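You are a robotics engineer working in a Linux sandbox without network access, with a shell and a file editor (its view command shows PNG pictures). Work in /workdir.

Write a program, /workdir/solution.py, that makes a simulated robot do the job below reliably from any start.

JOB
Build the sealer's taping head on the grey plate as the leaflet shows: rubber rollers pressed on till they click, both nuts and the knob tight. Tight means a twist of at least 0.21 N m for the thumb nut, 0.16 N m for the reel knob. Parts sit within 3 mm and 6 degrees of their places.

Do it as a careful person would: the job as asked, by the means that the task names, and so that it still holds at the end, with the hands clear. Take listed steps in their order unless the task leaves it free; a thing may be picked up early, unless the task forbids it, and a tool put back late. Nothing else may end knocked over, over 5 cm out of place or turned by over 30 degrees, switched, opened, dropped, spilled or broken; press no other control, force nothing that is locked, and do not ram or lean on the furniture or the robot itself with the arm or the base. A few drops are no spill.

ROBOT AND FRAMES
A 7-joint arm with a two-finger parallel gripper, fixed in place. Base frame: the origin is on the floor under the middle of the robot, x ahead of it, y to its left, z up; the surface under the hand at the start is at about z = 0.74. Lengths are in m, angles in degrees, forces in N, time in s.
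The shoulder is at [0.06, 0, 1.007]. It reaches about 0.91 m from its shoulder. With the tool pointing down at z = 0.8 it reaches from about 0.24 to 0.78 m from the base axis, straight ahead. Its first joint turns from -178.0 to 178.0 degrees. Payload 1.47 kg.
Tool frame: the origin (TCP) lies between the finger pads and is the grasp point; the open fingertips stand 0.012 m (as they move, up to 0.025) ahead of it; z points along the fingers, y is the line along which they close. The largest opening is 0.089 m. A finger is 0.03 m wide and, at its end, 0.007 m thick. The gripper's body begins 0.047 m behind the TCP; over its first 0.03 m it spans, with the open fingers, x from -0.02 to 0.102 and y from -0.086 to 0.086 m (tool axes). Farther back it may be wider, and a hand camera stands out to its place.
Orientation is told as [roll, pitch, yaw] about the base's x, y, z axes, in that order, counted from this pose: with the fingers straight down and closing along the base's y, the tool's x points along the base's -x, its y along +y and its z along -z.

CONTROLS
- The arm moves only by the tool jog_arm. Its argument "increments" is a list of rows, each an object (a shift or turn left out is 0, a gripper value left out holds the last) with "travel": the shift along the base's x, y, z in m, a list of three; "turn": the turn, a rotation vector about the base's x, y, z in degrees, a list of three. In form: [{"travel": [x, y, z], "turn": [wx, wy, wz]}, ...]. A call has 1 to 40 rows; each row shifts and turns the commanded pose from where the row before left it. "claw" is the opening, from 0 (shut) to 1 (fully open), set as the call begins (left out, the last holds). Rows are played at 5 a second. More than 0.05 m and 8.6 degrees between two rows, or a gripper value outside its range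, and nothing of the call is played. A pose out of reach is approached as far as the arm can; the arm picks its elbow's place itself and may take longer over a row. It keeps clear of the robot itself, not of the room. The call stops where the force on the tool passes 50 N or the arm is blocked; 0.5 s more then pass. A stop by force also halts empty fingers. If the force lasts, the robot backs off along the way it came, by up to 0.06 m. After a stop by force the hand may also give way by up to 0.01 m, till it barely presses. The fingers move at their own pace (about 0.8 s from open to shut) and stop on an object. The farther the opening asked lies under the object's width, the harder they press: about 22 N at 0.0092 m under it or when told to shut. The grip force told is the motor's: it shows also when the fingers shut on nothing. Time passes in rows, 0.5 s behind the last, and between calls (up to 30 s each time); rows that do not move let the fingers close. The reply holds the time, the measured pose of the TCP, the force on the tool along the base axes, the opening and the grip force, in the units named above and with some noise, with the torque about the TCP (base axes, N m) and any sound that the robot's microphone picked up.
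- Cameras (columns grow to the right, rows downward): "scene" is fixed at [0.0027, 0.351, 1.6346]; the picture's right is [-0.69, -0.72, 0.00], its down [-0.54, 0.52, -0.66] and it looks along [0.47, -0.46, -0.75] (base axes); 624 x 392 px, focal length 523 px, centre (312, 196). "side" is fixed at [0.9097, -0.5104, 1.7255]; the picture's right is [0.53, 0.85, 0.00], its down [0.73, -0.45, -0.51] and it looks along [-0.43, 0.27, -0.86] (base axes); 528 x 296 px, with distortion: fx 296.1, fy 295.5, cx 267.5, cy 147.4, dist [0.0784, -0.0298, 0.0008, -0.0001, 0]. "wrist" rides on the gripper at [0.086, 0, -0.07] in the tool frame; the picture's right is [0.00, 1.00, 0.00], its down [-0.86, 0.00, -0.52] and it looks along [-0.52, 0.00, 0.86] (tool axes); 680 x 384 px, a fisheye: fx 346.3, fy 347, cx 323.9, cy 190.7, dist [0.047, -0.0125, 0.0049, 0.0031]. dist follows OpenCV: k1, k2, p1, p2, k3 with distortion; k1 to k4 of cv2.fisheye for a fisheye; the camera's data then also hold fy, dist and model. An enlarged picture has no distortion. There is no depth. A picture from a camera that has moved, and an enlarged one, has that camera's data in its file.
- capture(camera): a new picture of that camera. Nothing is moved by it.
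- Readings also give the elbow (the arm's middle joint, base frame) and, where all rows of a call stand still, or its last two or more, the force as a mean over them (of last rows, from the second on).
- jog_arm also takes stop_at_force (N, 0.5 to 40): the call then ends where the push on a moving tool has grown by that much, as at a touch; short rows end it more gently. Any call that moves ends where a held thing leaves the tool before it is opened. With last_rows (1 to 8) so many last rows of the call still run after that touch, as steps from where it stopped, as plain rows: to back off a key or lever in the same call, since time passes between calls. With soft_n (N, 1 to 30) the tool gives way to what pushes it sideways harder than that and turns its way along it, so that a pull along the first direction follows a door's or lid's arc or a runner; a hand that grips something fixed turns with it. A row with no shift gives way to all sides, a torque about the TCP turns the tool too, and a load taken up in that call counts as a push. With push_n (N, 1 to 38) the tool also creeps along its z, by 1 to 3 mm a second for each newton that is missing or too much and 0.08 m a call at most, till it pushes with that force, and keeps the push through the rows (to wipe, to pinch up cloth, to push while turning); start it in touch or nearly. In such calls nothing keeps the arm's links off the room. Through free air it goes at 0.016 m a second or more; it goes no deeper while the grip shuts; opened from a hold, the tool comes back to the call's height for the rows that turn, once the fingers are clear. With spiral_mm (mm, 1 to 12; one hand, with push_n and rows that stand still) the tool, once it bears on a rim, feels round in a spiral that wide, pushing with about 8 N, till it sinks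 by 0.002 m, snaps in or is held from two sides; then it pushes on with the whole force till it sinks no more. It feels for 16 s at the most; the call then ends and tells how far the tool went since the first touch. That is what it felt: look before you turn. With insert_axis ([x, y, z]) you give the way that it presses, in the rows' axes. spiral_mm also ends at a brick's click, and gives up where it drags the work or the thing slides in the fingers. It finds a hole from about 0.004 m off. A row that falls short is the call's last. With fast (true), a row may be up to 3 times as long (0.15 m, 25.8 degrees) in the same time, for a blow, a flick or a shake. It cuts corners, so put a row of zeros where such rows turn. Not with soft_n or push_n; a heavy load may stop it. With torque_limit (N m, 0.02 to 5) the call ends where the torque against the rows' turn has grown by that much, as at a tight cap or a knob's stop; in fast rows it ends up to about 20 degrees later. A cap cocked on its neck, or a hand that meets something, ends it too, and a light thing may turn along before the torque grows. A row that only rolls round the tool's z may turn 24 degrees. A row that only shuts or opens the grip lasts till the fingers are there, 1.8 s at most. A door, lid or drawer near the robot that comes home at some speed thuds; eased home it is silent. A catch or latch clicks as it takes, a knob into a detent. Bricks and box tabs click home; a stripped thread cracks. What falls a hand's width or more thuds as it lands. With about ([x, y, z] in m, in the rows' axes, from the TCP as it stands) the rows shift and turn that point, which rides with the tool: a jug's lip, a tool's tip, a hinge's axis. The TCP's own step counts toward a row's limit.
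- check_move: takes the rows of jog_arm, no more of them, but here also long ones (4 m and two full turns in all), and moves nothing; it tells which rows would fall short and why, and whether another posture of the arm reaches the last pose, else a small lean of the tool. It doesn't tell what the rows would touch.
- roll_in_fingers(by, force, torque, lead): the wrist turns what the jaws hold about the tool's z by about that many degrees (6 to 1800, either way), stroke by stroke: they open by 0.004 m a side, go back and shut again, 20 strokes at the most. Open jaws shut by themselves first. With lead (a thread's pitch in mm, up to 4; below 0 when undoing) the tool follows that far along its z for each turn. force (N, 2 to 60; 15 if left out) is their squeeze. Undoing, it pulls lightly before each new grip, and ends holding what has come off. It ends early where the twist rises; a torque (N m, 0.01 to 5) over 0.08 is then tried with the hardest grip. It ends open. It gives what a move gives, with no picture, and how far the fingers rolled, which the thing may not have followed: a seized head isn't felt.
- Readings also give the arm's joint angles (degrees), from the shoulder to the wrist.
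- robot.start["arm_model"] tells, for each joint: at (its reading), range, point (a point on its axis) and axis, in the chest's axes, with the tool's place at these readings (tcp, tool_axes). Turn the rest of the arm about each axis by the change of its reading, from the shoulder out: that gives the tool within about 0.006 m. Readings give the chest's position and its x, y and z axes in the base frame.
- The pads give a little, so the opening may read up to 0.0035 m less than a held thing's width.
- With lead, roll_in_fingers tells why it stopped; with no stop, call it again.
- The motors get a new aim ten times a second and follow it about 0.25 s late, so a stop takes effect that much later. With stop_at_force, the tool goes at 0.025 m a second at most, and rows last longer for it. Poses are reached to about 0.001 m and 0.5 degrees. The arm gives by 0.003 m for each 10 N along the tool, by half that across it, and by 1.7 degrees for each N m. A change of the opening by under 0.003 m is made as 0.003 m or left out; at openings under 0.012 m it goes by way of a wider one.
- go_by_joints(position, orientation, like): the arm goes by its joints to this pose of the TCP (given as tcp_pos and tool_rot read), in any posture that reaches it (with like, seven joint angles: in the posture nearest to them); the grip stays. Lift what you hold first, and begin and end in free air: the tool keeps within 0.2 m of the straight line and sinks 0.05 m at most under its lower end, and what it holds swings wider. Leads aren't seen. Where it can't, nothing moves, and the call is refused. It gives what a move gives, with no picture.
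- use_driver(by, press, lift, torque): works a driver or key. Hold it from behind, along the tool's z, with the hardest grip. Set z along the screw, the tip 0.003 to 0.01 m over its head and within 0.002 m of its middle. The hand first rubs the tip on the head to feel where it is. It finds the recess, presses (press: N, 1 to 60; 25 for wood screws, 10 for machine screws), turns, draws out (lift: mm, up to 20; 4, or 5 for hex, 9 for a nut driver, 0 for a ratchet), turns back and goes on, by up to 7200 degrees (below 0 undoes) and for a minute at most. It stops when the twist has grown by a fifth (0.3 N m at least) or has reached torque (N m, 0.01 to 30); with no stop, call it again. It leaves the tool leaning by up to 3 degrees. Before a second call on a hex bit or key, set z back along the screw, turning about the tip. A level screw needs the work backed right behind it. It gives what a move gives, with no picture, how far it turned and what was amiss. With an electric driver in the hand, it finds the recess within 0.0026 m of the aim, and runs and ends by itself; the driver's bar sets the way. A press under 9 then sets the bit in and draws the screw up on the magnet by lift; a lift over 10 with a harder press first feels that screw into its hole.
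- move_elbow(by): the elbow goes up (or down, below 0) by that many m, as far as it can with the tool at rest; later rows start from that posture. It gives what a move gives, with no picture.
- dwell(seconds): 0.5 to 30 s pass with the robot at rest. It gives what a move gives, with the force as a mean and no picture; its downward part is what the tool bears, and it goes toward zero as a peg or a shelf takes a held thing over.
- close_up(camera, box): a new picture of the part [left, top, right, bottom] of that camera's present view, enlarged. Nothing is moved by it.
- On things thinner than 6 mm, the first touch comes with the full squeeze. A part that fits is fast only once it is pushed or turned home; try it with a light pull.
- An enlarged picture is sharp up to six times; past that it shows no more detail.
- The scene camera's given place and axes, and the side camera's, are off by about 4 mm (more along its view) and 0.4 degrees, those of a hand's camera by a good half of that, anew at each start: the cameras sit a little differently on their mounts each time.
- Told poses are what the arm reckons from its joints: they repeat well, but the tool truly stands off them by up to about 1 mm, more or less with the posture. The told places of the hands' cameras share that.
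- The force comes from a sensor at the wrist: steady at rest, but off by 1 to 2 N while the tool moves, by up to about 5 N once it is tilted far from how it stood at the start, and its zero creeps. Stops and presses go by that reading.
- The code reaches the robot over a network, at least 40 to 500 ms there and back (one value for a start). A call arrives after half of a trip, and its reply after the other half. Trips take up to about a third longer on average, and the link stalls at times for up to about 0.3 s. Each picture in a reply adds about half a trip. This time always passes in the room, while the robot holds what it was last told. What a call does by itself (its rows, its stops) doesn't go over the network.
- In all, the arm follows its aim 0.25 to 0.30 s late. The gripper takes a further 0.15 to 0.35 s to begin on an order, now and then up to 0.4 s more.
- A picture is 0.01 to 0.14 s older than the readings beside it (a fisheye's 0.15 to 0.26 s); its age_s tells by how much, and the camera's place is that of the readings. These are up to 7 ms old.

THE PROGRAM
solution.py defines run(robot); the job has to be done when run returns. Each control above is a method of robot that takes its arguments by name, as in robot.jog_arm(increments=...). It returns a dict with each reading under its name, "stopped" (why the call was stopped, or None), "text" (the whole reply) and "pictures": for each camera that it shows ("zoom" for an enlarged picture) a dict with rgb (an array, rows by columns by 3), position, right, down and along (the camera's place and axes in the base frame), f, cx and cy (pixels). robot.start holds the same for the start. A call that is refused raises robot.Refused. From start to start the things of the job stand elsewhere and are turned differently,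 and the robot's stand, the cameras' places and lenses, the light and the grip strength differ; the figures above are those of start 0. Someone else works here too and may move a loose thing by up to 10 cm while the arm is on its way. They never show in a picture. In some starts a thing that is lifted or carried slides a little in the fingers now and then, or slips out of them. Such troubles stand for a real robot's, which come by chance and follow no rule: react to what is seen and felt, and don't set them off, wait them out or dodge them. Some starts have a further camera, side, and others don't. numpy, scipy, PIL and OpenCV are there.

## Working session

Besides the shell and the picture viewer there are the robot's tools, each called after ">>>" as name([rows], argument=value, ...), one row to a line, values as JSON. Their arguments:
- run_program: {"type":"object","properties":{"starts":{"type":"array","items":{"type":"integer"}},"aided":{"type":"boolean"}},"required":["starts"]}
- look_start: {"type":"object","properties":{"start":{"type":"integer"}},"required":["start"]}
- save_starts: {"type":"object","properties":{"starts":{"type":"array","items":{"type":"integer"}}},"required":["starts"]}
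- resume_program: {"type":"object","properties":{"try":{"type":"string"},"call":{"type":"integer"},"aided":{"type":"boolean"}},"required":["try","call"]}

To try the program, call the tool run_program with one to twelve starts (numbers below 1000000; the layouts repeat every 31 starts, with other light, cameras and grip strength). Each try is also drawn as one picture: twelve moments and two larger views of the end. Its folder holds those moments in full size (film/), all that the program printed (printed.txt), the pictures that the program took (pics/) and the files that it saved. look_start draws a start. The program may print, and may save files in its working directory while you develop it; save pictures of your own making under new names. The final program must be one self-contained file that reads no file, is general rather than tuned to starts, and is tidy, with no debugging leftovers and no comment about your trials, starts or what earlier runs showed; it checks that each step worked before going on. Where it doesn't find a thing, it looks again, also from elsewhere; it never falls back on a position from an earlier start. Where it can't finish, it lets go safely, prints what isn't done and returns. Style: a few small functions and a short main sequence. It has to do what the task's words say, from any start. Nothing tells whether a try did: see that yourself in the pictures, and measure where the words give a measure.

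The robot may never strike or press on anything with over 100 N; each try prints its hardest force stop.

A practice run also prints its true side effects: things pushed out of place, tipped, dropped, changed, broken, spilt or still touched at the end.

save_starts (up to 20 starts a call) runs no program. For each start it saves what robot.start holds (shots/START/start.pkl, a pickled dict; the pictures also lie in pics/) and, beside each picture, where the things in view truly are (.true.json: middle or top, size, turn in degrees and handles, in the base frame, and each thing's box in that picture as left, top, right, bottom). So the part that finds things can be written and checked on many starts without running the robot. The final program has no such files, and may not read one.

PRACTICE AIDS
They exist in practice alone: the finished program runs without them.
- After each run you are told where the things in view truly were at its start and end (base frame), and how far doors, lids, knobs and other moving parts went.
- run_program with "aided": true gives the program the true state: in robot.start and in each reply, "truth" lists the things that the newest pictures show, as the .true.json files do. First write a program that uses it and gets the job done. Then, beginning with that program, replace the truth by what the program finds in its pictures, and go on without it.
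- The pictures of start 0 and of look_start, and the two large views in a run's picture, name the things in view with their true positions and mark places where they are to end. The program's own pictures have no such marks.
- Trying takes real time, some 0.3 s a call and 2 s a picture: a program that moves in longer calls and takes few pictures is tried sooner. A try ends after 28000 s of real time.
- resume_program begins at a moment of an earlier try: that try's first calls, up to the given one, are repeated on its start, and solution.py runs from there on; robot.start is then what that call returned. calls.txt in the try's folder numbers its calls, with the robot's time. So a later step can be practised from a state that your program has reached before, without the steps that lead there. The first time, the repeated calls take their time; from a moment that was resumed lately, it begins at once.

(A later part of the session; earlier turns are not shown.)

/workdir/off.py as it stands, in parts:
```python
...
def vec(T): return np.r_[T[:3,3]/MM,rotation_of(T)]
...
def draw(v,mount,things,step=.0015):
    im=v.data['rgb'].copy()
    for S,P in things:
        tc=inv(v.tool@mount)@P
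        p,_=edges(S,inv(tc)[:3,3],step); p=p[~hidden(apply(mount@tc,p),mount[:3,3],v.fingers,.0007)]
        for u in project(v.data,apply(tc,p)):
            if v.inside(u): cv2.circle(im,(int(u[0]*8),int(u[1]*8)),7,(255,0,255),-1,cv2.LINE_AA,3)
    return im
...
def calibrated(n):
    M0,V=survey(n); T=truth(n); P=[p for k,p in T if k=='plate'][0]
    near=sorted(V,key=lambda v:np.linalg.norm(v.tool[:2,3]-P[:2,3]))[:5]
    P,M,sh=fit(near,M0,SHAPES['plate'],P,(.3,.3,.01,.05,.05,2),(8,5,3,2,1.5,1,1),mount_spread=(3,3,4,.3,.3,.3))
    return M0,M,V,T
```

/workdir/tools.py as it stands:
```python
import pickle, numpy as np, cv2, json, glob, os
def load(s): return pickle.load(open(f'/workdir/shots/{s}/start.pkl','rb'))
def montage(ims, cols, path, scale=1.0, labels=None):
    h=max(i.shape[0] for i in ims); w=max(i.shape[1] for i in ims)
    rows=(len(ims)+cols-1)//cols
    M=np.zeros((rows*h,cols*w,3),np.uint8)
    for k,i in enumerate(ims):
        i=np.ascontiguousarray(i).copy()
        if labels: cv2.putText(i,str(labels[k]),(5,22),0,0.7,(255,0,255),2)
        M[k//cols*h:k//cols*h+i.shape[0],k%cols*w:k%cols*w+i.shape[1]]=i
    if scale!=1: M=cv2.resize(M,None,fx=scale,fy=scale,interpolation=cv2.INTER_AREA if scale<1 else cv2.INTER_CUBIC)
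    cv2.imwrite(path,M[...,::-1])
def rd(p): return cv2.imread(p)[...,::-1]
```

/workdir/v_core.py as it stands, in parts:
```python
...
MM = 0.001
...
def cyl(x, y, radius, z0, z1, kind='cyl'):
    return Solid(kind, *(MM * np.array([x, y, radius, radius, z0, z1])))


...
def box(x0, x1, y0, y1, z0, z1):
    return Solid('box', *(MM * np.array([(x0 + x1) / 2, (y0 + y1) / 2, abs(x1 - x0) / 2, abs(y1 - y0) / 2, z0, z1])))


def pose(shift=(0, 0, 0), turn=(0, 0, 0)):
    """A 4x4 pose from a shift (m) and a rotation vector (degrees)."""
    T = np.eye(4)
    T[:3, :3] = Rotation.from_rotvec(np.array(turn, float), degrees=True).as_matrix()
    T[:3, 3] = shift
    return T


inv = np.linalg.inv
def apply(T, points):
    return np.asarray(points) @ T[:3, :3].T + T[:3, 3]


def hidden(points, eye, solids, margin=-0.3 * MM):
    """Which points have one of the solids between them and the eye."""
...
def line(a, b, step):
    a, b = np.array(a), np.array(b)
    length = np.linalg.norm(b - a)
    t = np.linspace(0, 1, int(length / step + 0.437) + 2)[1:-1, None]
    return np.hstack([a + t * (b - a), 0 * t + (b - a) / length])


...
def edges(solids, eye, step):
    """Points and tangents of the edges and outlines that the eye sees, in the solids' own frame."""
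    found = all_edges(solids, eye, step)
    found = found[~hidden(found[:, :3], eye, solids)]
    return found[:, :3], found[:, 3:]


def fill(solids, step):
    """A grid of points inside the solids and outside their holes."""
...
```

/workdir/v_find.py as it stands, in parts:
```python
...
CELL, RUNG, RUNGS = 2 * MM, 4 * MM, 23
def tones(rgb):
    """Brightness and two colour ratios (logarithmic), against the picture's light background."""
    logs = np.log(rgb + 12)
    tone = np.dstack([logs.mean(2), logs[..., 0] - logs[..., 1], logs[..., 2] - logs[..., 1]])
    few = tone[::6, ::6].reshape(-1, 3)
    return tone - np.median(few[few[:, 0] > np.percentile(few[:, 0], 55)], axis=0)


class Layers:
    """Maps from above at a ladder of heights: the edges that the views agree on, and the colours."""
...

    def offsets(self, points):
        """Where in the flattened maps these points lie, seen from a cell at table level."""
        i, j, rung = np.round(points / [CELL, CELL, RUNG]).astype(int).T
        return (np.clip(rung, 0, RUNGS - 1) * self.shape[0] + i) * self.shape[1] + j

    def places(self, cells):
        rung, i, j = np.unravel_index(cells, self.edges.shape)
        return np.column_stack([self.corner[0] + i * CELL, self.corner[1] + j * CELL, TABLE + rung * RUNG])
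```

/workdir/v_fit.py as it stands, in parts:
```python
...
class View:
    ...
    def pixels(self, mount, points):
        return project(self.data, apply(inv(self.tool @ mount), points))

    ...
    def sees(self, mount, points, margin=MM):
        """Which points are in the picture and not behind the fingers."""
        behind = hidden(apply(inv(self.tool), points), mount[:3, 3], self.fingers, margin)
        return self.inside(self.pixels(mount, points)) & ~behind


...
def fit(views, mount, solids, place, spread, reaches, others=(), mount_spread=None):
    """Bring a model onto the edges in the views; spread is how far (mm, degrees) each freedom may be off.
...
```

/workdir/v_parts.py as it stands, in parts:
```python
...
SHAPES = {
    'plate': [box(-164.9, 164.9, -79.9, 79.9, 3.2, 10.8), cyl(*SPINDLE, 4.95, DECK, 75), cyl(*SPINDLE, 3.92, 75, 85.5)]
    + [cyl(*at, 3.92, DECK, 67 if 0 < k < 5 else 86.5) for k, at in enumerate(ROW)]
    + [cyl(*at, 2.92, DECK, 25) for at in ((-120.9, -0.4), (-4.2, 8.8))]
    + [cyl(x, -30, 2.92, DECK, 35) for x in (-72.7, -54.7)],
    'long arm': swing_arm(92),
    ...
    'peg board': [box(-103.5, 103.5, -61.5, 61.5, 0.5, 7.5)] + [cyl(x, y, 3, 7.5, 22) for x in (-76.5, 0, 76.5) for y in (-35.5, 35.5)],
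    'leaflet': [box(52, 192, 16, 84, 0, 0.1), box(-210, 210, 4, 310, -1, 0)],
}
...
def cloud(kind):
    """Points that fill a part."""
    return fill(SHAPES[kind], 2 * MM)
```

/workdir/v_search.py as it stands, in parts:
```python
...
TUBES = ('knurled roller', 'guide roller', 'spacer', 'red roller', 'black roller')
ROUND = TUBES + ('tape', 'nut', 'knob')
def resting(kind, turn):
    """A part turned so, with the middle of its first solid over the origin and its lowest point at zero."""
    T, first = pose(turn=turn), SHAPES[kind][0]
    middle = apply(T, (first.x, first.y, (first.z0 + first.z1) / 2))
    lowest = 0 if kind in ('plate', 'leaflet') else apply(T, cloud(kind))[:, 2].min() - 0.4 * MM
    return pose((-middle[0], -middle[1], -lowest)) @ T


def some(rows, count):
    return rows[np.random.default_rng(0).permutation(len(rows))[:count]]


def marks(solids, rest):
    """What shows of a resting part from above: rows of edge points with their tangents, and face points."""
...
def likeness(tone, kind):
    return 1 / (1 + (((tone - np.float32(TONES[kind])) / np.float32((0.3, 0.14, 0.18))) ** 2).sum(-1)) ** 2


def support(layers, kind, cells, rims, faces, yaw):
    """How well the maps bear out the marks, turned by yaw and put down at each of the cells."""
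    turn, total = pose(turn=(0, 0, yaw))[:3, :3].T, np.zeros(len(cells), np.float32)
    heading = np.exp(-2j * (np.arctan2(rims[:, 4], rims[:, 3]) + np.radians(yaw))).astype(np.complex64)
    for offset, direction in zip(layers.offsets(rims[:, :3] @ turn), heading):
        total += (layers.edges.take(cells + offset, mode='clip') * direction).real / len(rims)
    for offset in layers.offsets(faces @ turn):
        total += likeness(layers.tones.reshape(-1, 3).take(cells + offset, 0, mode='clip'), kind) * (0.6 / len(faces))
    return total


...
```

View /workdir/tmp/a.png

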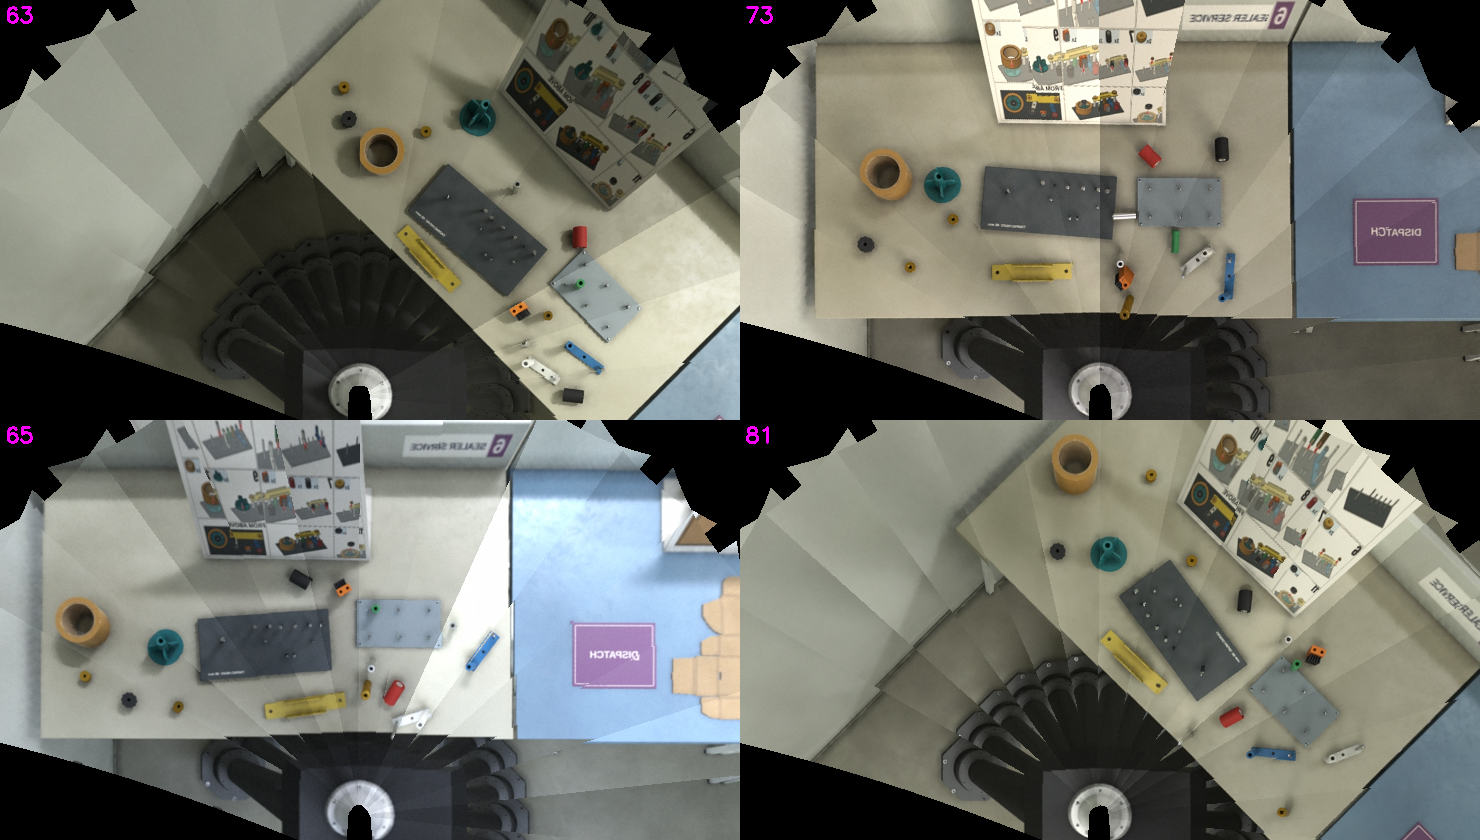

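```bash
cd /workdir && python3 - <<'E'
s=open('v_search.py').read()
a=s.index('def support('); 
s=s[:a]+'''def support(layers, kind, cells, rims, faces, yaw=0):
    """How well the maps bear out the marks, turned by yaw and put down at each of the cells."""
    turn, outline, colour = pose(turn=(0, 0, yaw))[:3, :3].T, np.zeros(len(cells), np.float32), 0
    headings = np.exp(-2j * (np.arctan2(rims[:, 4], rims[:, 3]) + np.radians(yaw))).astype(np.complex64)
    for offset, heading in zip(layers.offsets(rims[:, :3] @ turn), headings):
        outline += (layers.edges.take(cells + offset, mode='clip') * heading).real / len(rims)
    for offset in layers.offsets(faces @ turn):
        colour += likeness(layers.tones.reshape(-1, 3).take(cells + offset, 0, mode='clip'), kind) / len(faces)
    return outline + np.minimum(colour, 0.5)


def best(cells, scores, count):
    return cells[np.argpartition(-scores, min(count, len(scores) - 1))[:count]]


def guesses(layers, kind, rest, cells, count=5):
    """The likeliest poses of a part that rests in this way, with their scores."""
    first, upright = SHAPES[kind][0], abs(rest[2, 2]) > 0.99
    rims, faces = marks(SHAPES[kind], rest)
    core = some(faces[np.hypot(*faces[:, :2].T) < min(first.a, first.b)], 8)
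    cells = cells[support(layers, kind, cells, rims[:0], core) > 0.15]
    if upright and first.kind == 'cyl':
        rings = rims[abs((rims[:, :2] * rims[:, 3:5]).sum(1)) < 1e-6]
        cells = best(cells, support(layers, kind, cells, some(rings, 30), core), 3000)
    step = max(np.degrees(1.5 * CELL / np.hypot(*rims[:, :2].T).max()), 1.5)
    found, result = [], []
    for yaw in [0] if upright and kind in ROUND else np.arange(0, 180 if kind in TUBES else 360, step):
        kept = best(cells, support(layers, kind, cells, some(rims, 8), faces[:0], yaw), 4000)
        kept = best(kept, support(layers, kind, kept, some(rims, 30), some(faces, 6), yaw), 150)
        scores = support(layers, kind, kept, some(rims, 150), some(faces, 30), yaw)
        found.append(np.column_stack([scores, layers.places(kept), 0 * kept + yaw]))
    found = np.vstack(found)
    while len(found) and len(result) < count:
        score, x, y, z, yaw = found[found[:, 0].argmax()]
        result.append((score, pose((x, y, z), (0, 0, yaw)) @ rest))
        found = found[np.hypot(*(found[:, 1:3] - (x, y)).T) > 15 * MM]
    return result
'''
open('v_search.py','w').write(s)
E
cat > tmp/s1.py <<'E'
import sys; sys.path.insert(0,'/workdir')
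from off import *
import time
for n in map(int,sys.argv[1:]):
    M0,M,V,T=calibrated(n); L=Layers(V,M); N=L.shape[0]*L.shape[1]
    base=np.flatnonzero(L.tones[0].any(-1)); print('start',n,len(base))
    for kind in SHAPES:
        t0=time.time(); G=[]
        turns=[(60,0,0)] if kind=='leaflet' else [(0,0,0)]+([(0,90,0)] if kind in TUBES else [])
        cells=np.concatenate([base,base+2*N]) if kind in TUBES else base
        for tu in turns: G+=guesses(L,kind,resting(kind,tu),cells)
        G.sort(key=lambda g:-g[0]); s=''
        tr=[p for k,p in T if k==kind or (k=='roller' and kind in('red roller','black roller'))]
        mid=cloud(kind).mean(0); t1=time.time()
        for sc,P in G[:4]:
            near=sorted(V,key=lambda v:np.linalg.norm(v.tool[:2,3]-P[:2,3]))[:3]
            P,_,sh=fit(near,M,SHAPES[kind],P,(3,3,3,2,2,2),(4,3,2,1.5))
            d=min([np.linalg.norm(apply(P,mid)-apply(p,mid)) for p in tr]+[9])/MM
            s+=f'  {sc:.2f}/{sh:.2f}'+(f'[{d:.0f}]' if d<15 else '')+('L' if abs(P[2,2])<.3 else '')
        print(f'{kind:15s} {t1-t0:.1f}s',s, vec(G[0][1])[:3] if not tr else '')
E
python3 tmp/s1.py 63 73
```

```text
start 63 507105
plate           1.5s   1.26/0.48[2]  0.97/0.20  0.93/0.26  0.92/0.23 
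long arm        0.5s   1.01/0.54[5]  0.98/0.45  0.83/0.28[5]  0.79/0.31 
short arm       0.7s   1.18/0.61[4]  1.05/0.42  0.92/0.30  0.89/0.17 
knurled roller  0.7s   1.10/0.68[3]  0.64/0.13  0.63/0.10  0.61/0.13 
guide roller    0.6s   1.23/0.62[3]  0.43/0.12L  0.27/0.09L  0.23/0.06L 
spacer          1.5s   1.20/0.49[4]  1.18/0.43[5]  1.08/0.38  1.07/0.19 
cover           0.6s   1.20/0.47[3]  1.09/0.31  1.03/0.31  0.98/0.26 
nut             0.1s   1.03/0.64[4]  0.96/0.63[4]  0.71/0.20  0.27/0.07 
red roller      0.7s   0.90/0.63[4]L  0.43/0.25L  0.33/0.14L  0.29/0.14[12] 
black roller    0.9s   1.43/0.75[4]L  1.01/0.26L  0.87/0.11L  0.87/0.11 
brush           0.2s   0.26/0.09  0.22/0.13 
hub             0.3s   0.94/0.56[4]  0.45/0.06  0.42/0.06  0.37/0.03 
tape            0.2s   1.43/0.89[3]  0.83/0.13  0.75/0.13  0.71/0.14[15] 
knob            0.2s   1.26/0.64[3]  0.68/0.07  0.68/0.14  0.66/0.08 
peg board       2.6s   1.08/0.46  0.88/0.35  0.87/0.46  0.85/0.43 [311.95 595.14 739.9 ]
leaflet         1.8s   1.17/0.32  1.15/0.33  1.13/0.31  1.11/0.32 [165.87 332.46 740.  ]
start 73 501380
plate           1.6s   1.25/0.60[0]  0.96/0.31  0.94/0.34  0.92/0.29 
long arm        0.6s   1.14/0.53[2]  1.00/0.42  0.81/0.32[14]  0.77/0.31[4] 
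short arm       0.7s   1.13/0.55[2]  0.96/0.17  0.93/0.21  0.90/0.25 
knurled roller  0.6s   1.02/0.64[2]  0.72/0.20L  0.69/0.18L  0.62/0.16L 
guide roller    0.6s   1.15/0.65[2]L  0.47/0.33L  0.43/0.15  0.43/0.31L 
spacer          1.5s   1.34/0.39[3]  1.16/0.36[1]L  1.04/0.36  1.04/0.19 
cover           0.6s   1.36/0.49[1]  1.23/0.33  1.22/0.34  1.12/0.27 
nut             0.1s   1.12/0.73[0]  1.11/0.68[1]  0.53/0.11  0.53/0.18 
red roller      0.6s   1.17/0.60[4]L  0.56/0.18  0.56/0.24[8]L  0.48/0.19L 
black roller    0.8s   1.26/0.63[2]L  0.88/0.13L  0.84/0.33L  0.84/0.11L 
brush           0.2s   1.18/0.63[2]  0.55/0.11  0.52/0.12  0.38/0.15 
hub             0.3s   1.24/0.56[2]  0.65/0.06  0.61/0.07  0.60/0.03 
tape            0.1s   1.35/0.78[2]  1.04/0.15  0.96/0.14  0.93/0.11 
knob            0.2s   1.28/0.61[2]  0.83/0.32  0.71/0.11  0.70/0.08 
peg board       2.8s   1.10/0.47  0.87/0.26  0.83/0.31  0.82/0.27 [541.03 198.87 739.9 ]
leaflet         1.2s   1.20/0.82  1.12/0.30  1.12/0.28  1.12/0.40 [736.07 -45.13 740.  ]
```

```bash
cd /workdir && cat > tmp/s3.py <<'E'
import sys; sys.path.insert(0,'/workdir')
from off import *
for n in (63,65,68,70,71,73,77,81):
    M0,M,V,T=calibrated(n); L=Layers(V,M); s=f'{n} dM {vec(inv(M0)@M)[:3]}'
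    for k,P in T:
        if k in('brush','short arm','spacer','knob') and P[2,2]>.9:
            near=sorted(V,key=lambda v:np.linalg.norm(v.tool[:2,3]-P[:2,3]))[:3]
            P,_,sh=fit(near,M,SHAPES[k],P,(3,3,.1,.1,.1,2),(4,3,2,1.5))
            _,f=marks(SHAPES[k],resting(k,(0,0,0))); f=apply(P,f)-[*L.corner,TABLE]
            s+=f' {k} {np.median(L.tones.reshape(-1,3)[L.offsets(f)].astype(float),0)}'
    print(s)
E
python3 tmp/s3.py
```

```text
63 dM [ 2.97 -0.93  3.47] short arm [0.05 0.   0.02] spacer [-0.13 -0.01  0.01] spacer [-0.21  0.   -0.03] brush [-0.51  0.41 -0.47] knob [-1.03 -0.01  0.05]
65 dM [ 0.36  0.08 -5.33] short arm [-0.04 -0.01  0.01] spacer [-0.17 -0.01  0.01] spacer [-0.21 -0.01 -0.  ] brush [-0.44  0.45 -0.47] knob [-0.93 -0.02  0.07]
68 dM [ 0.9  -2.28 -1.06] short arm [ 0.15 -0.01  0.02] spacer [-0.15 -0.   -0.  ] spacer [-0.37 -0.01 -0.01] brush [-0.59  0.41 -0.42] knob [-0.84 -0.02  0.09]
70 dM [1.92 2.11 0.9 ] short arm [ 0.07  0.01 -0.  ] spacer [-0.22 -0.    0.01] spacer [-0.29 -0.04  0.07] brush [-0.46  0.43 -0.45] knob [-0.91 -0.01  0.06]
71 dM [-1.87 -2.25 -0.02] short arm [ 0.1  -0.01  0.04] spacer [-0.26  0.   -0.01] spacer [-0.3  -0.   -0.01] brush [-0.32  0.39 -0.34] knob [-0.96 -0.01  0.05]
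73 dM [-0.58  1.21  5.62] short arm [ 0.06 -0.01  0.03] spacer [-0.25  0.   -0.01] brush [-0.47  0.45 -0.44] knob [-1.02 -0.01  0.05]
77 dM [-2.56  0.35 -2.84] short arm [ 0.07 -0.02  0.05] spacer [-0.25 -0.01 -0.  ] brush [-0.44  0.4  -0.4 ] knob [-1.01 -0.03  0.08]
81 dM [-1.1   2.11  2.43] short arm [ 0.09 -0.    0.  ] spacer [-0.18 -0.   -0.01] spacer [-0.24 -0.01 -0.  ] brush [-0.49  0.42 -0.39] knob [-0.96 -0.02  0.06]
```

```bash
cd /workdir && cat > v_search.py <<'E'


TONES = {'plate': (-.73, -.07, .11), 'leaflet': (-.9, 0, 0), 'peg board': (-.2, -.07, .1), 'tape': (-.29, .19, -.32),
         'hub': (-.87, -.73, .12), 'cover': (-.33, .09, -.54), 'long arm': (-.42, -.28, .26), 'short arm': (.06, -.01, .02),
         'red roller': (-.64, .72, 0), 'black roller': (-1.07, -.01, .03), 'brush': (-.47, .42, -.42),
         'knob': (-.96, -.01, .07), 'nut': (-.63, .17, -.57), 'knurled roller': (-.57, .14, -.44),
         'guide roller': (-.52, -.4, -.21), 'spacer': (-.23, -.01, 0)}
TUBES = ('knurled roller', 'guide roller', 'spacer', 'red roller', 'black roller')
ROUND = TUBES + ('tape', 'nut', 'knob')


def resting(kind, turn):
    """A part turned so, with the middle of its first solid over the origin and its lowest point at zero."""
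    T, first = pose(turn=turn), SHAPES[kind][0]
    middle = apply(T, (first.x, first.y, (first.z0 + first.z1) / 2))
    lowest = apply(T, cloud(kind))[:, 2].min() if any(turn) and kind != 'leaflet' else 0
    return pose((-middle[0], -middle[1], -lowest)) @ T


def some(rows, count):
    return rows[np.random.default_rng(0).permutation(len(rows))[:count]]


def marks(solids, rest):
    """What shows of a resting part from above: rows of edge points with tangents, face points, and points around it."""
    eye = apply(inv(rest), (0, 0, 1))
    points, tangents = edges(solids, eye, CELL)
    rims = np.hstack([apply(rest, points), tangents @ rest[:3, :3].T])
    faces = fill(solids[:1] + [s for s in solids if s.kind == 'hole'], CELL)
    faces = apply(rest, faces[~hidden(faces + 1.5 * MM * rest[2, :3], eye, solids, 0.2 * MM)])
    around = apply(rest, edges(solids[:1], eye, CELL)[0])
    around[:, :2] += 6 * MM * np.sign(around[:, :2])
    return rims[(abs(rims[:, 5]) < 0.7) & (rims[:, 2] < RUNGS * RUNG)], faces, around


class Template:
    """A part that rests in a given way, to be tried at cells of the layers."""

    def __init__(self, layers, kind, rest):
        self.layers, self.tone = layers, np.float32(TONES[kind])
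        self.rims, self.faces, self.around = marks(SHAPES[kind], rest)

    def outline(self, cells, rims, yaw=0):
        headings = np.exp(-2j * (np.arctan2(rims[:, 4], rims[:, 3]) + np.radians(yaw))).astype(np.complex64)
        return sum((self.layers.edges.take(cells + offset, mode='clip') * heading).real
                   for offset, heading in zip(self.layers.offsets(rims[:, :3], yaw), headings)) / len(rims)

    def colour(self, cells, points, yaw=0):
        tones = (self.layers.tones.reshape(-1, 3).take(cells + offset, 0, mode='clip') for offset in self.layers.offsets(points, yaw))
        return sum((1 + (((tone - self.tone) / np.float32((0.3, 0.14, 0.18))) ** 2).sum(-1)) ** -2 for tone in tones) / len(points)

    def score(self, cells, yaw, count):
        inside, outside = (self.colour(cells, some(points, count // 5), yaw) for points in (self.faces, self.around))
        return self.outline(cells, some(self.rims, count), yaw) + np.minimum(inside, 0.5) - outside * min(abs(self.tone[0]), 0.7)


def best(cells, scores, count):
    return cells[np.argpartition(-scores, min(count, len(scores) - 1))[:count]]


def guesses(layers, kind, rest, cells, count=5):
    """The likeliest poses of a part that rests in this way, with their scores."""
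    first, upright, template = SHAPES[kind][0], abs(rest[2, 2]) > 0.99, Template(layers, kind, rest)
    rims, faces = template.rims, template.faces
    cells = cells[template.colour(cells, some(faces[np.hypot(*faces[:, :2].T) < min(first.a, first.b)], 8)) > 0.12]
    if upright and first.kind == 'cyl':
        cells = best(cells, template.outline(cells, some(rims[abs((rims[:, :2] * rims[:, 3:5]).sum(1)) < 1e-6], 30)), 3000)
    step = max(np.degrees(1.5 * CELL / np.hypot(*rims[:, :2].T).max()), 1.5)
    found, result = [], []
    for yaw in [0] if upright and kind in ROUND else np.arange(0, 180 if kind in TUBES else 360, step):
        kept = best(cells, template.outline(cells, some(rims, 10), yaw), 4000)
        kept = best(kept, template.score(kept, yaw, 30), 150)
        found.append(np.column_stack([template.score(kept, yaw, 150), layers.places(kept), 0 * kept + yaw]))
    found = np.vstack(found)
    while len(found) and len(result) < count:
        score, x, y, z, yaw = found[found[:, 0].argmax()]
        result.append((score, pose((x, y, z), (0, 0, yaw)) @ rest))
        found = found[np.hypot(*(found[:, 1:3] - (x, y)).T) > 15 * MM]
    return result
E
python3 - <<'E'
s=open('/workdir/v_find.py').read()
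s=s.replace('''    def offsets(self, points):
        """Where in the flattened maps these points lie, seen from a cell at table level."""
        i, j, rung = np.round(points / [CELL, CELL, RUNG]).astype(int).T''','''    def offsets(self, points, yaw):
        """Where in the flattened maps these points lie, turned by yaw and seen from a cell at their foot."""
        i, j, rung = np.round(apply(pose(turn=(0, 0, yaw)), points) / [CELL, CELL, RUNG]).astype(int).T''')
open('/workdir/v_find.py','w').write(s)
E
cat > tmp/s1.py <<'E'
import sys; sys.path.insert(0,'/workdir')
from off import *
import time
R={}
for n in map(int,sys.argv[1:]):
    M0,M,V,T=calibrated(n); L=Layers(V,M); N=L.shape[0]*L.shape[1]
    base=np.flatnonzero(L.tones[0].any(-1))
    for kind in SHAPES:
        t0=time.time(); G=[]
        turns=[(60,0,0)] if kind=='leaflet' else [(0,0,0)]+([(0,90,0)] if kind in TUBES else [])
        cells=np.concatenate([base,base+2*N]) if kind in TUBES else base
        for tu in turns: G+=guesses(L,kind,resting(kind,tu),cells)
        G.sort(key=lambda g:-g[0]); s=''
        tr=[p for k,p in T if k==kind or (k=='roller' and kind in('red roller','black roller'))]
        mid=cloud(kind).mean(0); t1=time.time()
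        for sc,P in G[:3 if kind in('nut','spacer') else 2]:
            near=sorted(V,key=lambda v:np.linalg.norm(v.tool[:2,3]-P[:2,3]))[:3]
            P,_,sh=fit(near,M,SHAPES[kind],P,(3,3,3,2,2,2),(4,3,2,1.5))
            d=min([np.linalg.norm(apply(P,mid)-apply(p,mid)) for p in tr]+[9])/MM
            s+=f' {sc*100:.0f}/{sh*100:.0f}'+('*' if d<8 else '')
        R.setdefault(kind,[]).append(s)
for k in R: print(k,' |'.join(R[k]))
E
python3 tmp/s1.py 63 65 68 70 > tmp/o1 & python3 tmp/s1.py 71 73 77 81 > tmp/o2; wait; cat tmp/o1 tmp/o2
```

```text
plate  119/48* 82/26 | 123/60* 82/36 | 125/63* 83/32 | 123/64* 84/40
long arm  97/54* 90/45 | 118/54* 81/46 | 113/58* 70/7 | 102/52* 62/16
short arm  115/61* 102/42 | 94/47* 88/38 | 110/60* 87/11 | 113/56* 101/37
knurled roller  107/68* 76/10 | 85/60* 71/24 | 111/61* 86/20 | 120/63* 105/14
guide roller  112/62* 47/12 | 111/51* 55/23 | 108/61* 47/6 | 116/54* 52/15
spacer  110/50* 99/44* 97/19 | 115/42* 107/21* 100/15 | 117/48* 111/43* 101/14 | 127/37* 113/42* 107/38
cover  123/48* 107/30 | 130/37* 116/31 | 135/49* 121/33 | 125/47* 113/31
nut  105/64* 92/63* 80/20 | 109/75* 105/64* 62/17 | 114/74* 112/74* 78/15 | 112/67* 106/62* 59/19
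red roller  95/63* 42/12 | 104/62* 53/24 | 102/54* 45/27 | 101/62* 58/18
black roller  143/75* 104/26 | 123/64* 95/11 | 140/79* 90/21 | 121/67* 96/10
brush  85/50* 35/16 | 71/50* 45/5 | 96/60* 55/14 | 105/45* 44/18
hub  78/56* 43/5 | 79/49* 52/5 | 73/50* 49/4 | 85/58* 46/6
tape  141/89* 73/18 | 129/75* 88/12 | 128/84* 98/14 | 132/77* 88/18
knob  121/64* 58/14 | 132/65* 62/8 | 133/69* 69/19 | 130/71* 62/16
peg board  106/47 83/36 | 101/48 77/36 | 104/42 81/25 | 102/40 80/44
leaflet  118/32 116/32 | 114/78 99/54 | 111/69 96/46 | 117/69 106/48
plate  125/60* 85/29 | 119/60* 83/32 | 127/67* 84/31 | 126/64* 84/40
long arm  103/54* 78/25 | 99/53* 87/45 | 93/60* 71/26 | 111/57* 95/42
short arm  112/56* 102/47 | 109/55* 99/18 | 108/55* 89/23 | 109/54* 86/27
knurled roller  90/51* 67/14 | 97/64* 67/16 | 109/74* 74/19 | 82/69* 81/18
guide roller  111/71* 54/10 | 112/65* 47/9 | 107/73* 39/6 | 113/53* 56/14
spacer  114/29* 104/39* 96/18 | 124/39* 98/18 98/36* | 106/44* 103/30 99/19 | 117/49* 104/36* 97/22
cover  136/46* 123/30 | 136/49* 122/34 | 136/48* 120/28 | 136/49* 122/34
nut  108/64* 97/62* 49/13 | 115/68* 108/73* 58/18 | 113/71* 94/74* 66/22 | 113/81* 98/70* 61/16
red roller  95/62* 52/28 | 100/67* 56/16 | 111/81* 58/13 | 103/53* 52/16
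black roller  101/64* 98/20 | 120/63* 100/8 | 115/69* 96/12 | 126/60* 98/6
brush  104/56* 48/17 | 115/63* 60/13 | 109/65* 56/19 | 98/48* 40/10
hub  86/53* 50/7 | 83/48* 48/6 | 86/59* 53/5 | 70/52* 47/6
tape  129/86* 84/13 | 129/78* 95/15 | 134/88* 80/15 | 131/84* 87/15
knob  133/69* 62/20 | 126/61* 64/11 | 130/67* 57/12 | 128/64* 63/16
peg board  106/46 78/37 | 104/47 78/27 | 103/48 80/34 | 100/42 75/29
leaflet  113/72 98/58 | 125/82 113/52 | 119/62 98/44 | 121/84 110/56
```

```bash
cd /workdir && cat > tmp/s4.py <<'E'
import sys; sys.path.insert(0,'/workdir')
from off import *
ims=[]
for n in (63,73):
    M0,M,V,T=calibrated(n); L=Layers(V,M)
    base=np.flatnonzero(L.tones[0].any(-1))
    G=guesses(L,'leaflet',resting('leaflet',(60,0,0)),base,25)
    G=[g for g in G if np.hypot(*g[1][:2,3])>.55]
    print([(round(s,2),vec(P)[:2]) for s,P in G][:4])
    P=G[0][1]
    near=sorted(V,key=lambda v:np.linalg.norm(v.tool[:2,3]-P[:2,3]))[:3]
    P,_,sh=fit(near,M,SHAPES['leaflet'],P,(3,3,3,2,2,2),(4,3,2,1.5)); print(sh,vec(P))
    ims.append(draw(near[0],M,[(SHAPES['leaflet'],P)],.004))
montage(ims,2,'tmp/a.png')
E
python3 tmp/s4.py
```

```text
[(np.float64(1.01), array([129.27, 827.22])), (np.float64(0.89), array([679.31, 496.05])), (np.float64(0.88), array([705.31, 472.05])), (np.float64(0.87), array([ 89.92, 785.32]))]
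0.33903237540923975 [ 127.83  827.    734.16   30.64  -72.7  -118.56]
[(np.float64(1.25), array([736.89, -47.83])), (np.float64(1.13), array([736.89, -23.83])), (np.float64(1.11), array([736.89, -69.83])), (np.float64(0.92), array([ 273.03, -720.09]))]
0.8236214313648808 [737.26 -45.24 739.78  46.98 -45.98 -80.34]
```

View /workdir/tmp/a.png

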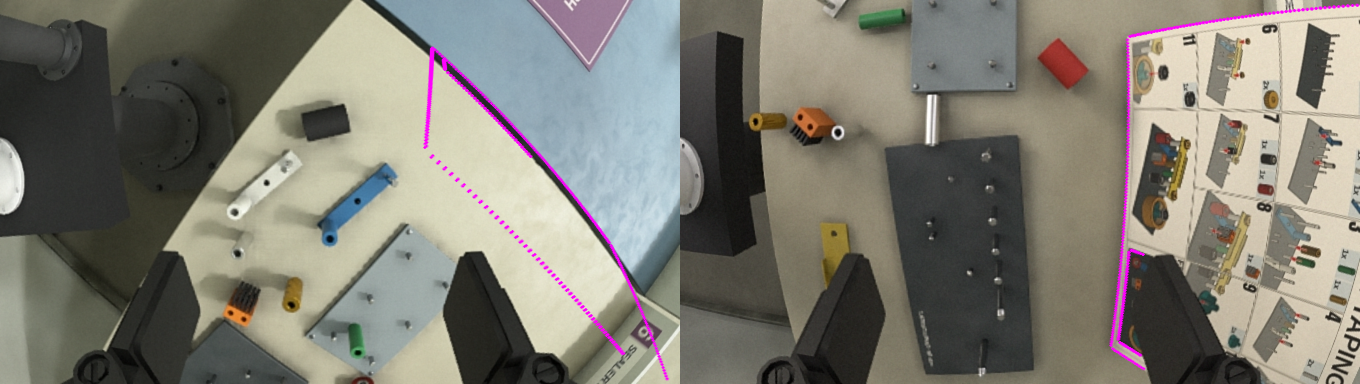

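```bash
cd /workdir && python3 - <<'E'
s=open('/workdir/v_search.py').read()
a=s.index('    def colour('); b=s.index('def best(')
s=s[:a]+'''    def tones(self, cells, points, yaw):
        return (self.layers.tones.reshape(-1, 3).take(cells + offset, 0, mode='clip') for offset in self.layers.offsets(points, yaw))

    def colour(self, cells, points, yaw=0):
        return sum((1 + (((tone - self.tone) / np.float32((0.35, 0.14, 0.18))) ** 2).sum(-1)) ** -2
                   for tone in self.tones(cells, points, yaw)) / len(points)

    def score(self, cells, yaw, count):
        faces, around = some(self.faces, count // 5), some(self.around, count // 5)
        inside, outside = (np.mean([tone[:, 0] for tone in self.tones(cells, points, yaw)], 0) for points in (faces, around))
        too_pale = np.clip(inside - outside - 0.6 * self.tone[0], 0, 0.4) if self.tone[0] < 0 else 0
        return self.outline(cells, some(self.rims, count), yaw) + np.minimum(self.colour(cells, faces, yaw), 0.5) - too_pale


'''+s[b:]
open('/workdir/v_search.py','w').write(s)
E
cat > tmp/s4.py <<'E'
import sys; sys.path.insert(0,'/workdir')
from off import *
for n in (63,65,73,81):
    M0,M,V,T=calibrated(n); L=Layers(V,M)
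    base=np.flatnonzero(L.tones[0].any(-1))
    G=guesses(L,'leaflet',resting('leaflet',(60,0,0)),base,6)
    if n==63: G=[(0,pose((.575,.60,.74),(0,0,-45))@resting('leaflet',(60,0,0)))]*0+G
    for s,P in G:
        near=sorted(V,key=lambda v:np.linalg.norm(v.tool[:2,3]-P[:2,3]))[:3]
        P2,_,sh=fit(near,M,SHAPES['leaflet'],P,(3,3,3,2,2,2),(4,3,2,1.5))
        _,f,a=marks(SHAPES['leaflet'],P@pose()) if 0 else marks(SHAPES['leaflet'],resting('leaflet',(60,0,0)))
        W=P@inv(resting('leaflet',(60,0,0)))
        tn=[np.mean(L.tones.reshape(-1,3)[L.offsets(apply(W,x)-[*L.corner,TABLE],0)].astype(float),0) for x in (f,a)]
        print(n,f'{s:.2f} {sh:.2f}',vec(W)[[0,1,5]],*tn)
E
python3 tmp/s4.py
```

```text
63 1.27 0.32 [267.95 263.14 -45.  ] [-0.64 -0.01 -0.02] [-0.19 -0.   -0.  ]
63 1.27 0.32 [255.95 275.14 -45.  ] [-0.64 -0.01 -0.02] [-0.2  -0.01 -0.  ]
63 1.24 0.31 [279.95 251.14 -45.  ] [-0.63 -0.01 -0.01] [-0.19 -0.    0.  ]
63 1.20 0.46 [323.95 205.14 -46.5 ] [-0.69 -0.01 -0.01] [-0.22 -0.   -0.01]
63 1.20 0.48 [309.95 219.14 -46.5 ] [-0.75 -0.01 -0.01] [-0.21 -0.01 -0.  ]
63 1.19 0.33 [295.95 233.14 -46.5 ] [-0.8  -0.02 -0.  ] [-0.21 -0.01  0.  ]
65 1.18 0.78 [ 734.42 -303.35  -88.5 ] [-0.97 -0.01 -0.07] [-0.09 -0.01  0.04]
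65 1.04 0.54 [ 736.42 -321.35  -88.5 ] [-0.89 -0.01 -0.06] [-0.3   0.02 -0.  ]
65 0.99 0.46 [ 736.42 -339.35  -88.5 ] [-0.78 -0.01 -0.05] [-0.25 -0.   -0.02]
65 0.99 0.55 [ 736.42 -287.35  -88.5 ] [-0.86 -0.01 -0.06] [-0.3  -0.02  0.03]
65 0.87 0.45 [ 734.42 -271.35  -88.5 ] [-0.75  0.   -0.06] [-0.33 -0.01  0.02]
65 0.80 0.42 [ 736.42 -355.35  -88.5 ] [-0.67 -0.02 -0.03] [-0.21  0.02 -0.03]
73 1.27 0.82 [ 765.03 -169.13  -88.5 ] [-0.56  0.   -0.08] [ 0.18 -0.01  0.04]
73 1.17 0.52 [ 765.03 -145.13  -88.5 ] [-0.47  0.   -0.08] [ 0.05 -0.02  0.02]
73 1.16 0.49 [ 765.03 -191.13  -88.5 ] [-0.44 -0.   -0.06] [-0.03 -0.   -0.01]
73 0.83 0.48 [ 761.03 -129.13  -90.  ] [-0.38  0.01 -0.07] [ 0.01 -0.02  0.01]
73 0.83 0.15 [745.03 -13.13  82.5 ] [-0.49 -0.03  0.03] [ 0.12 -0.    0.02]
73 0.82 0.25 [ 795.03 -173.13   91.5 ] [-0.68 -0.   -0.02] [-0.05  0.05 -0.23]
81 1.24 0.84 [807.64 274.08 -45.  ] [-0.84 -0.01 -0.08] [-0.   -0.    0.04]
81 1.14 0.56 [825.64 256.08 -45.  ] [-0.71 -0.01 -0.06] [-0.19  0.01 -0.01]
81 1.11 0.53 [795.64 286.08 -45.  ] [-0.71 -0.01 -0.07] [-0.15 -0.01  0.02]
81 0.92 0.19 [771.64 264.08 135.  ] [-0.75 -0.04  0.06] [-0.13 -0.01  0.04]
81 0.91 0.38 [ 211.64  738.08 -136.5 ] [-0.77 -0.1   0.1 ] [-0.07 -0.04  0.05]
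81 0.91 0.35 [ 181.64  708.08 -136.5 ] [-0.7  -0.09  0.09] [-0.05 -0.03  0.03]
```

```bash
cd /workdir && cat > tmp/s4.py <<'E'
import sys; sys.path.insert(0,'/workdir')
from off import *
ims=[]
for n in (63,73,81):
    M0,M,V,T=calibrated(n)
    W={63:(.805,.27,-45),73:(.765,-.169,-88.5),81:(.8076,.274,-45)}[n]
    P=pose((W[0],W[1],TABLE),(0,0,W[2]))@resting('leaflet',(60,0,0))
    near=sorted(V,key=lambda v:np.linalg.norm(v.tool[:2,3]-P[:2,3]))[:3]
    if n!=63: P,_,sh=fit(near,M,SHAPES['leaflet'],P,(3,3,3,2,2,2),(4,3,2,1.5))
    x,y=np.meshgrid(np.arange(-.26,.26,.0005),np.arange(.2,-.03,-.0005)); Q=apply(P,np.dstack([x,y,0*x]))
    acc=[]
    for v in V:
        m=v.sees(M,Q.reshape(-1,3),.004).reshape(x.shape); im=cv2.remap(v.data['rgb'],v.pixels(M,Q).astype(np.float32),None,1)
        acc.append((np.where(m,np.linalg.norm(Q-(v.tool@M)[:3,3],axis=2),9),im))
    k=np.argmin([a for a,_ in acc],0); im=np.take_along_axis(np.array([b for _,b in acc]),k[None,...,None],0)[0].copy()
    if n==73:
        for t in range(-250,251,50): cv2.putText(im,str(t),((t+260)*2-10,455),0,.4,(255,0,255)); cv2.line(im,((t+260)*2,425),((t+260)*2,440),(255,0,255))
        for t in range(0,200,20): cv2.putText(im,str(t),(0,(200-t)*2+4),0,.4,(255,0,255)); cv2.line(im,(30,(200-t)*2),(60,(200-t)*2),(255,0,255))
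    ims.append(im)
montage(ims[:2],1,'tmp/a.png')
E
python3 tmp/s4.py
```

```text
(no output)
```

View /workdir/tmp/a.png

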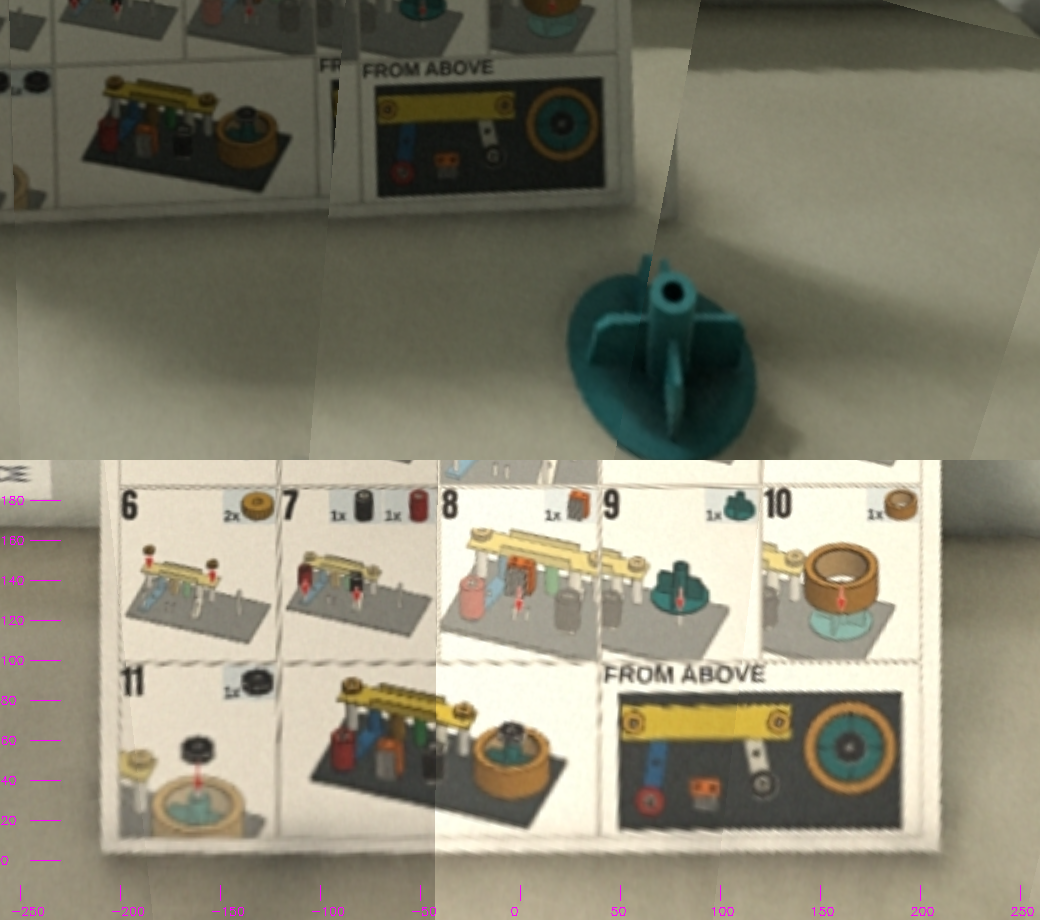

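```bash
cd /workdir && python3 - <<'E'
s=open('/workdir/v_parts.py').read()
s=s.replace("'leaflet': [box(52, 192, 16, 84, 0, 0.1), box(-210, 210, 4, 310, -1, 0)],","'leaflet': [box(51, 135, 61, 77, 0, 0.1), cyl(165, 56, 22, 0, 0.1), box(49.5, 191, 16, 84, -0.1, 0), box(-210, 210, 4, 310, -1, 0)],")
open('/workdir/v_parts.py','w').write(s)
s=open('/workdir/v_search.py').read()
s=s.replace("'leaflet': (-.9, 0, 0)","'leaflet': (-.45, .08, -.45)")
s=s.replace("if self.tone[0] < 0 else 0","if self.tone[0] < 0 and abs(self.tone[1:]).max() < 0.15 else 0")
s=s.replace("(abs(rims[:, 5]) < 0.7)","(abs(rims[:, 5]) < 0.9)")
open('/workdir/v_search.py','w').write(s)
E
cat > tmp/s4.py <<'E'
import sys; sys.path.insert(0,'/workdir')
from off import *
for n in (63,65,68,73,81):
    M0,M,V,T=calibrated(n); L=Layers(V,M)
    base=np.flatnonzero(L.tones[0].any(-1))
    G=guesses(L,'leaflet',resting('leaflet',(60,0,0)),base,3)
    for s,P in G:
        near=sorted(V,key=lambda v:np.linalg.norm(v.tool[:2,3]-P[:2,3]))[:3]
        P2,_,sh=fit(near,M,SHAPES['leaflet'],P,(3,3,3,2,2,2),(4,3,2,1.5))
        _,f,a=marks(SHAPES['leaflet'],resting('leaflet',(60,0,0)))
        W=P@inv(resting('leaflet',(60,0,0)))
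        tn=[np.mean(L.tones.reshape(-1,3)[L.offsets(apply(W,x)-[*L.corner,TABLE],0)].astype(float),0) for x in (f,a)]
        print(n,f'{s:.2f} {sh:.2f}',vec(W)[[0,1,5]],*tn,np.degrees(np.arccos(P2[2,2])).round(1))
E
python3 tmp/s4.py
```

```text
63 0.78 0.08 [405.95 163.14 -36.  ] [-0.33  0.06 -0.4 ] [-0.27  0.08 -0.51] 60.4
63 0.72 0.09 [393.95 173.14 -39.  ] [-0.29  0.05 -0.31] [-0.26  0.08 -0.49] 59.9
63 0.68 0.11 [413.95 205.14 -46.5 ] [-0.32  0.08 -0.51] [-0.19  0.05 -0.27] 60.8
65 0.98 0.83 [ 744.42 -277.35  -88.5 ] [-0.66  0.1  -0.54] [-0.45 -0.01  0.04] 60.3
65 0.79 0.48 [ 744.42 -261.35  -88.5 ] [-0.54  0.08 -0.45] [-0.31 -0.01  0.01] 60.2
65 0.78 0.13 [ 334.42 -151.35  -97.5 ] [-0.47  0.1  -0.55] [-0.46  0.1  -0.56] 60.0
68 0.76 0.11 [ 304.48 -217.3   -85.5 ] [-0.31  0.09 -0.5 ] [-0.27  0.07 -0.43] 59.3
68 0.76 0.89 [ 642.48 -415.3   -90.  ] [-0.74  0.09 -0.51] [-0.91 -0.01 -0.  ] 60.0
68 0.75 0.20 [ 312.48 -231.3    91.5 ] [-0.3   0.08 -0.46] [-0.3   0.08 -0.46] 59.2
73 1.14 0.93 [ 773.03 -137.13  -88.5 ] [-0.29  0.11 -0.59] [-0.18 -0.02  0.04] 59.6
73 0.81 0.13 [ 373.03 -165.13  -90.  ] [-0.44  0.1  -0.55] [-0.32  0.09 -0.49] 59.5
73 0.76 0.13 [ 375.03 -181.13  -91.5 ] [-0.43  0.1  -0.53] [-0.36  0.09 -0.49] 58.9
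81 1.08 0.94 [793.64 298.08 -45.  ] [-0.53  0.1  -0.55] [-0.74 -0.02  0.01] 59.9
81 0.81 0.52 [783.64 312.08 -45.  ] [-0.39  0.08 -0.45] [-0.2 -0.  -0. ] 60.0
81 0.80 0.14 [447.64  90.08 -46.5 ] [-0.32  0.09 -0.52] [-0.27  0.08 -0.48] 60.1
```

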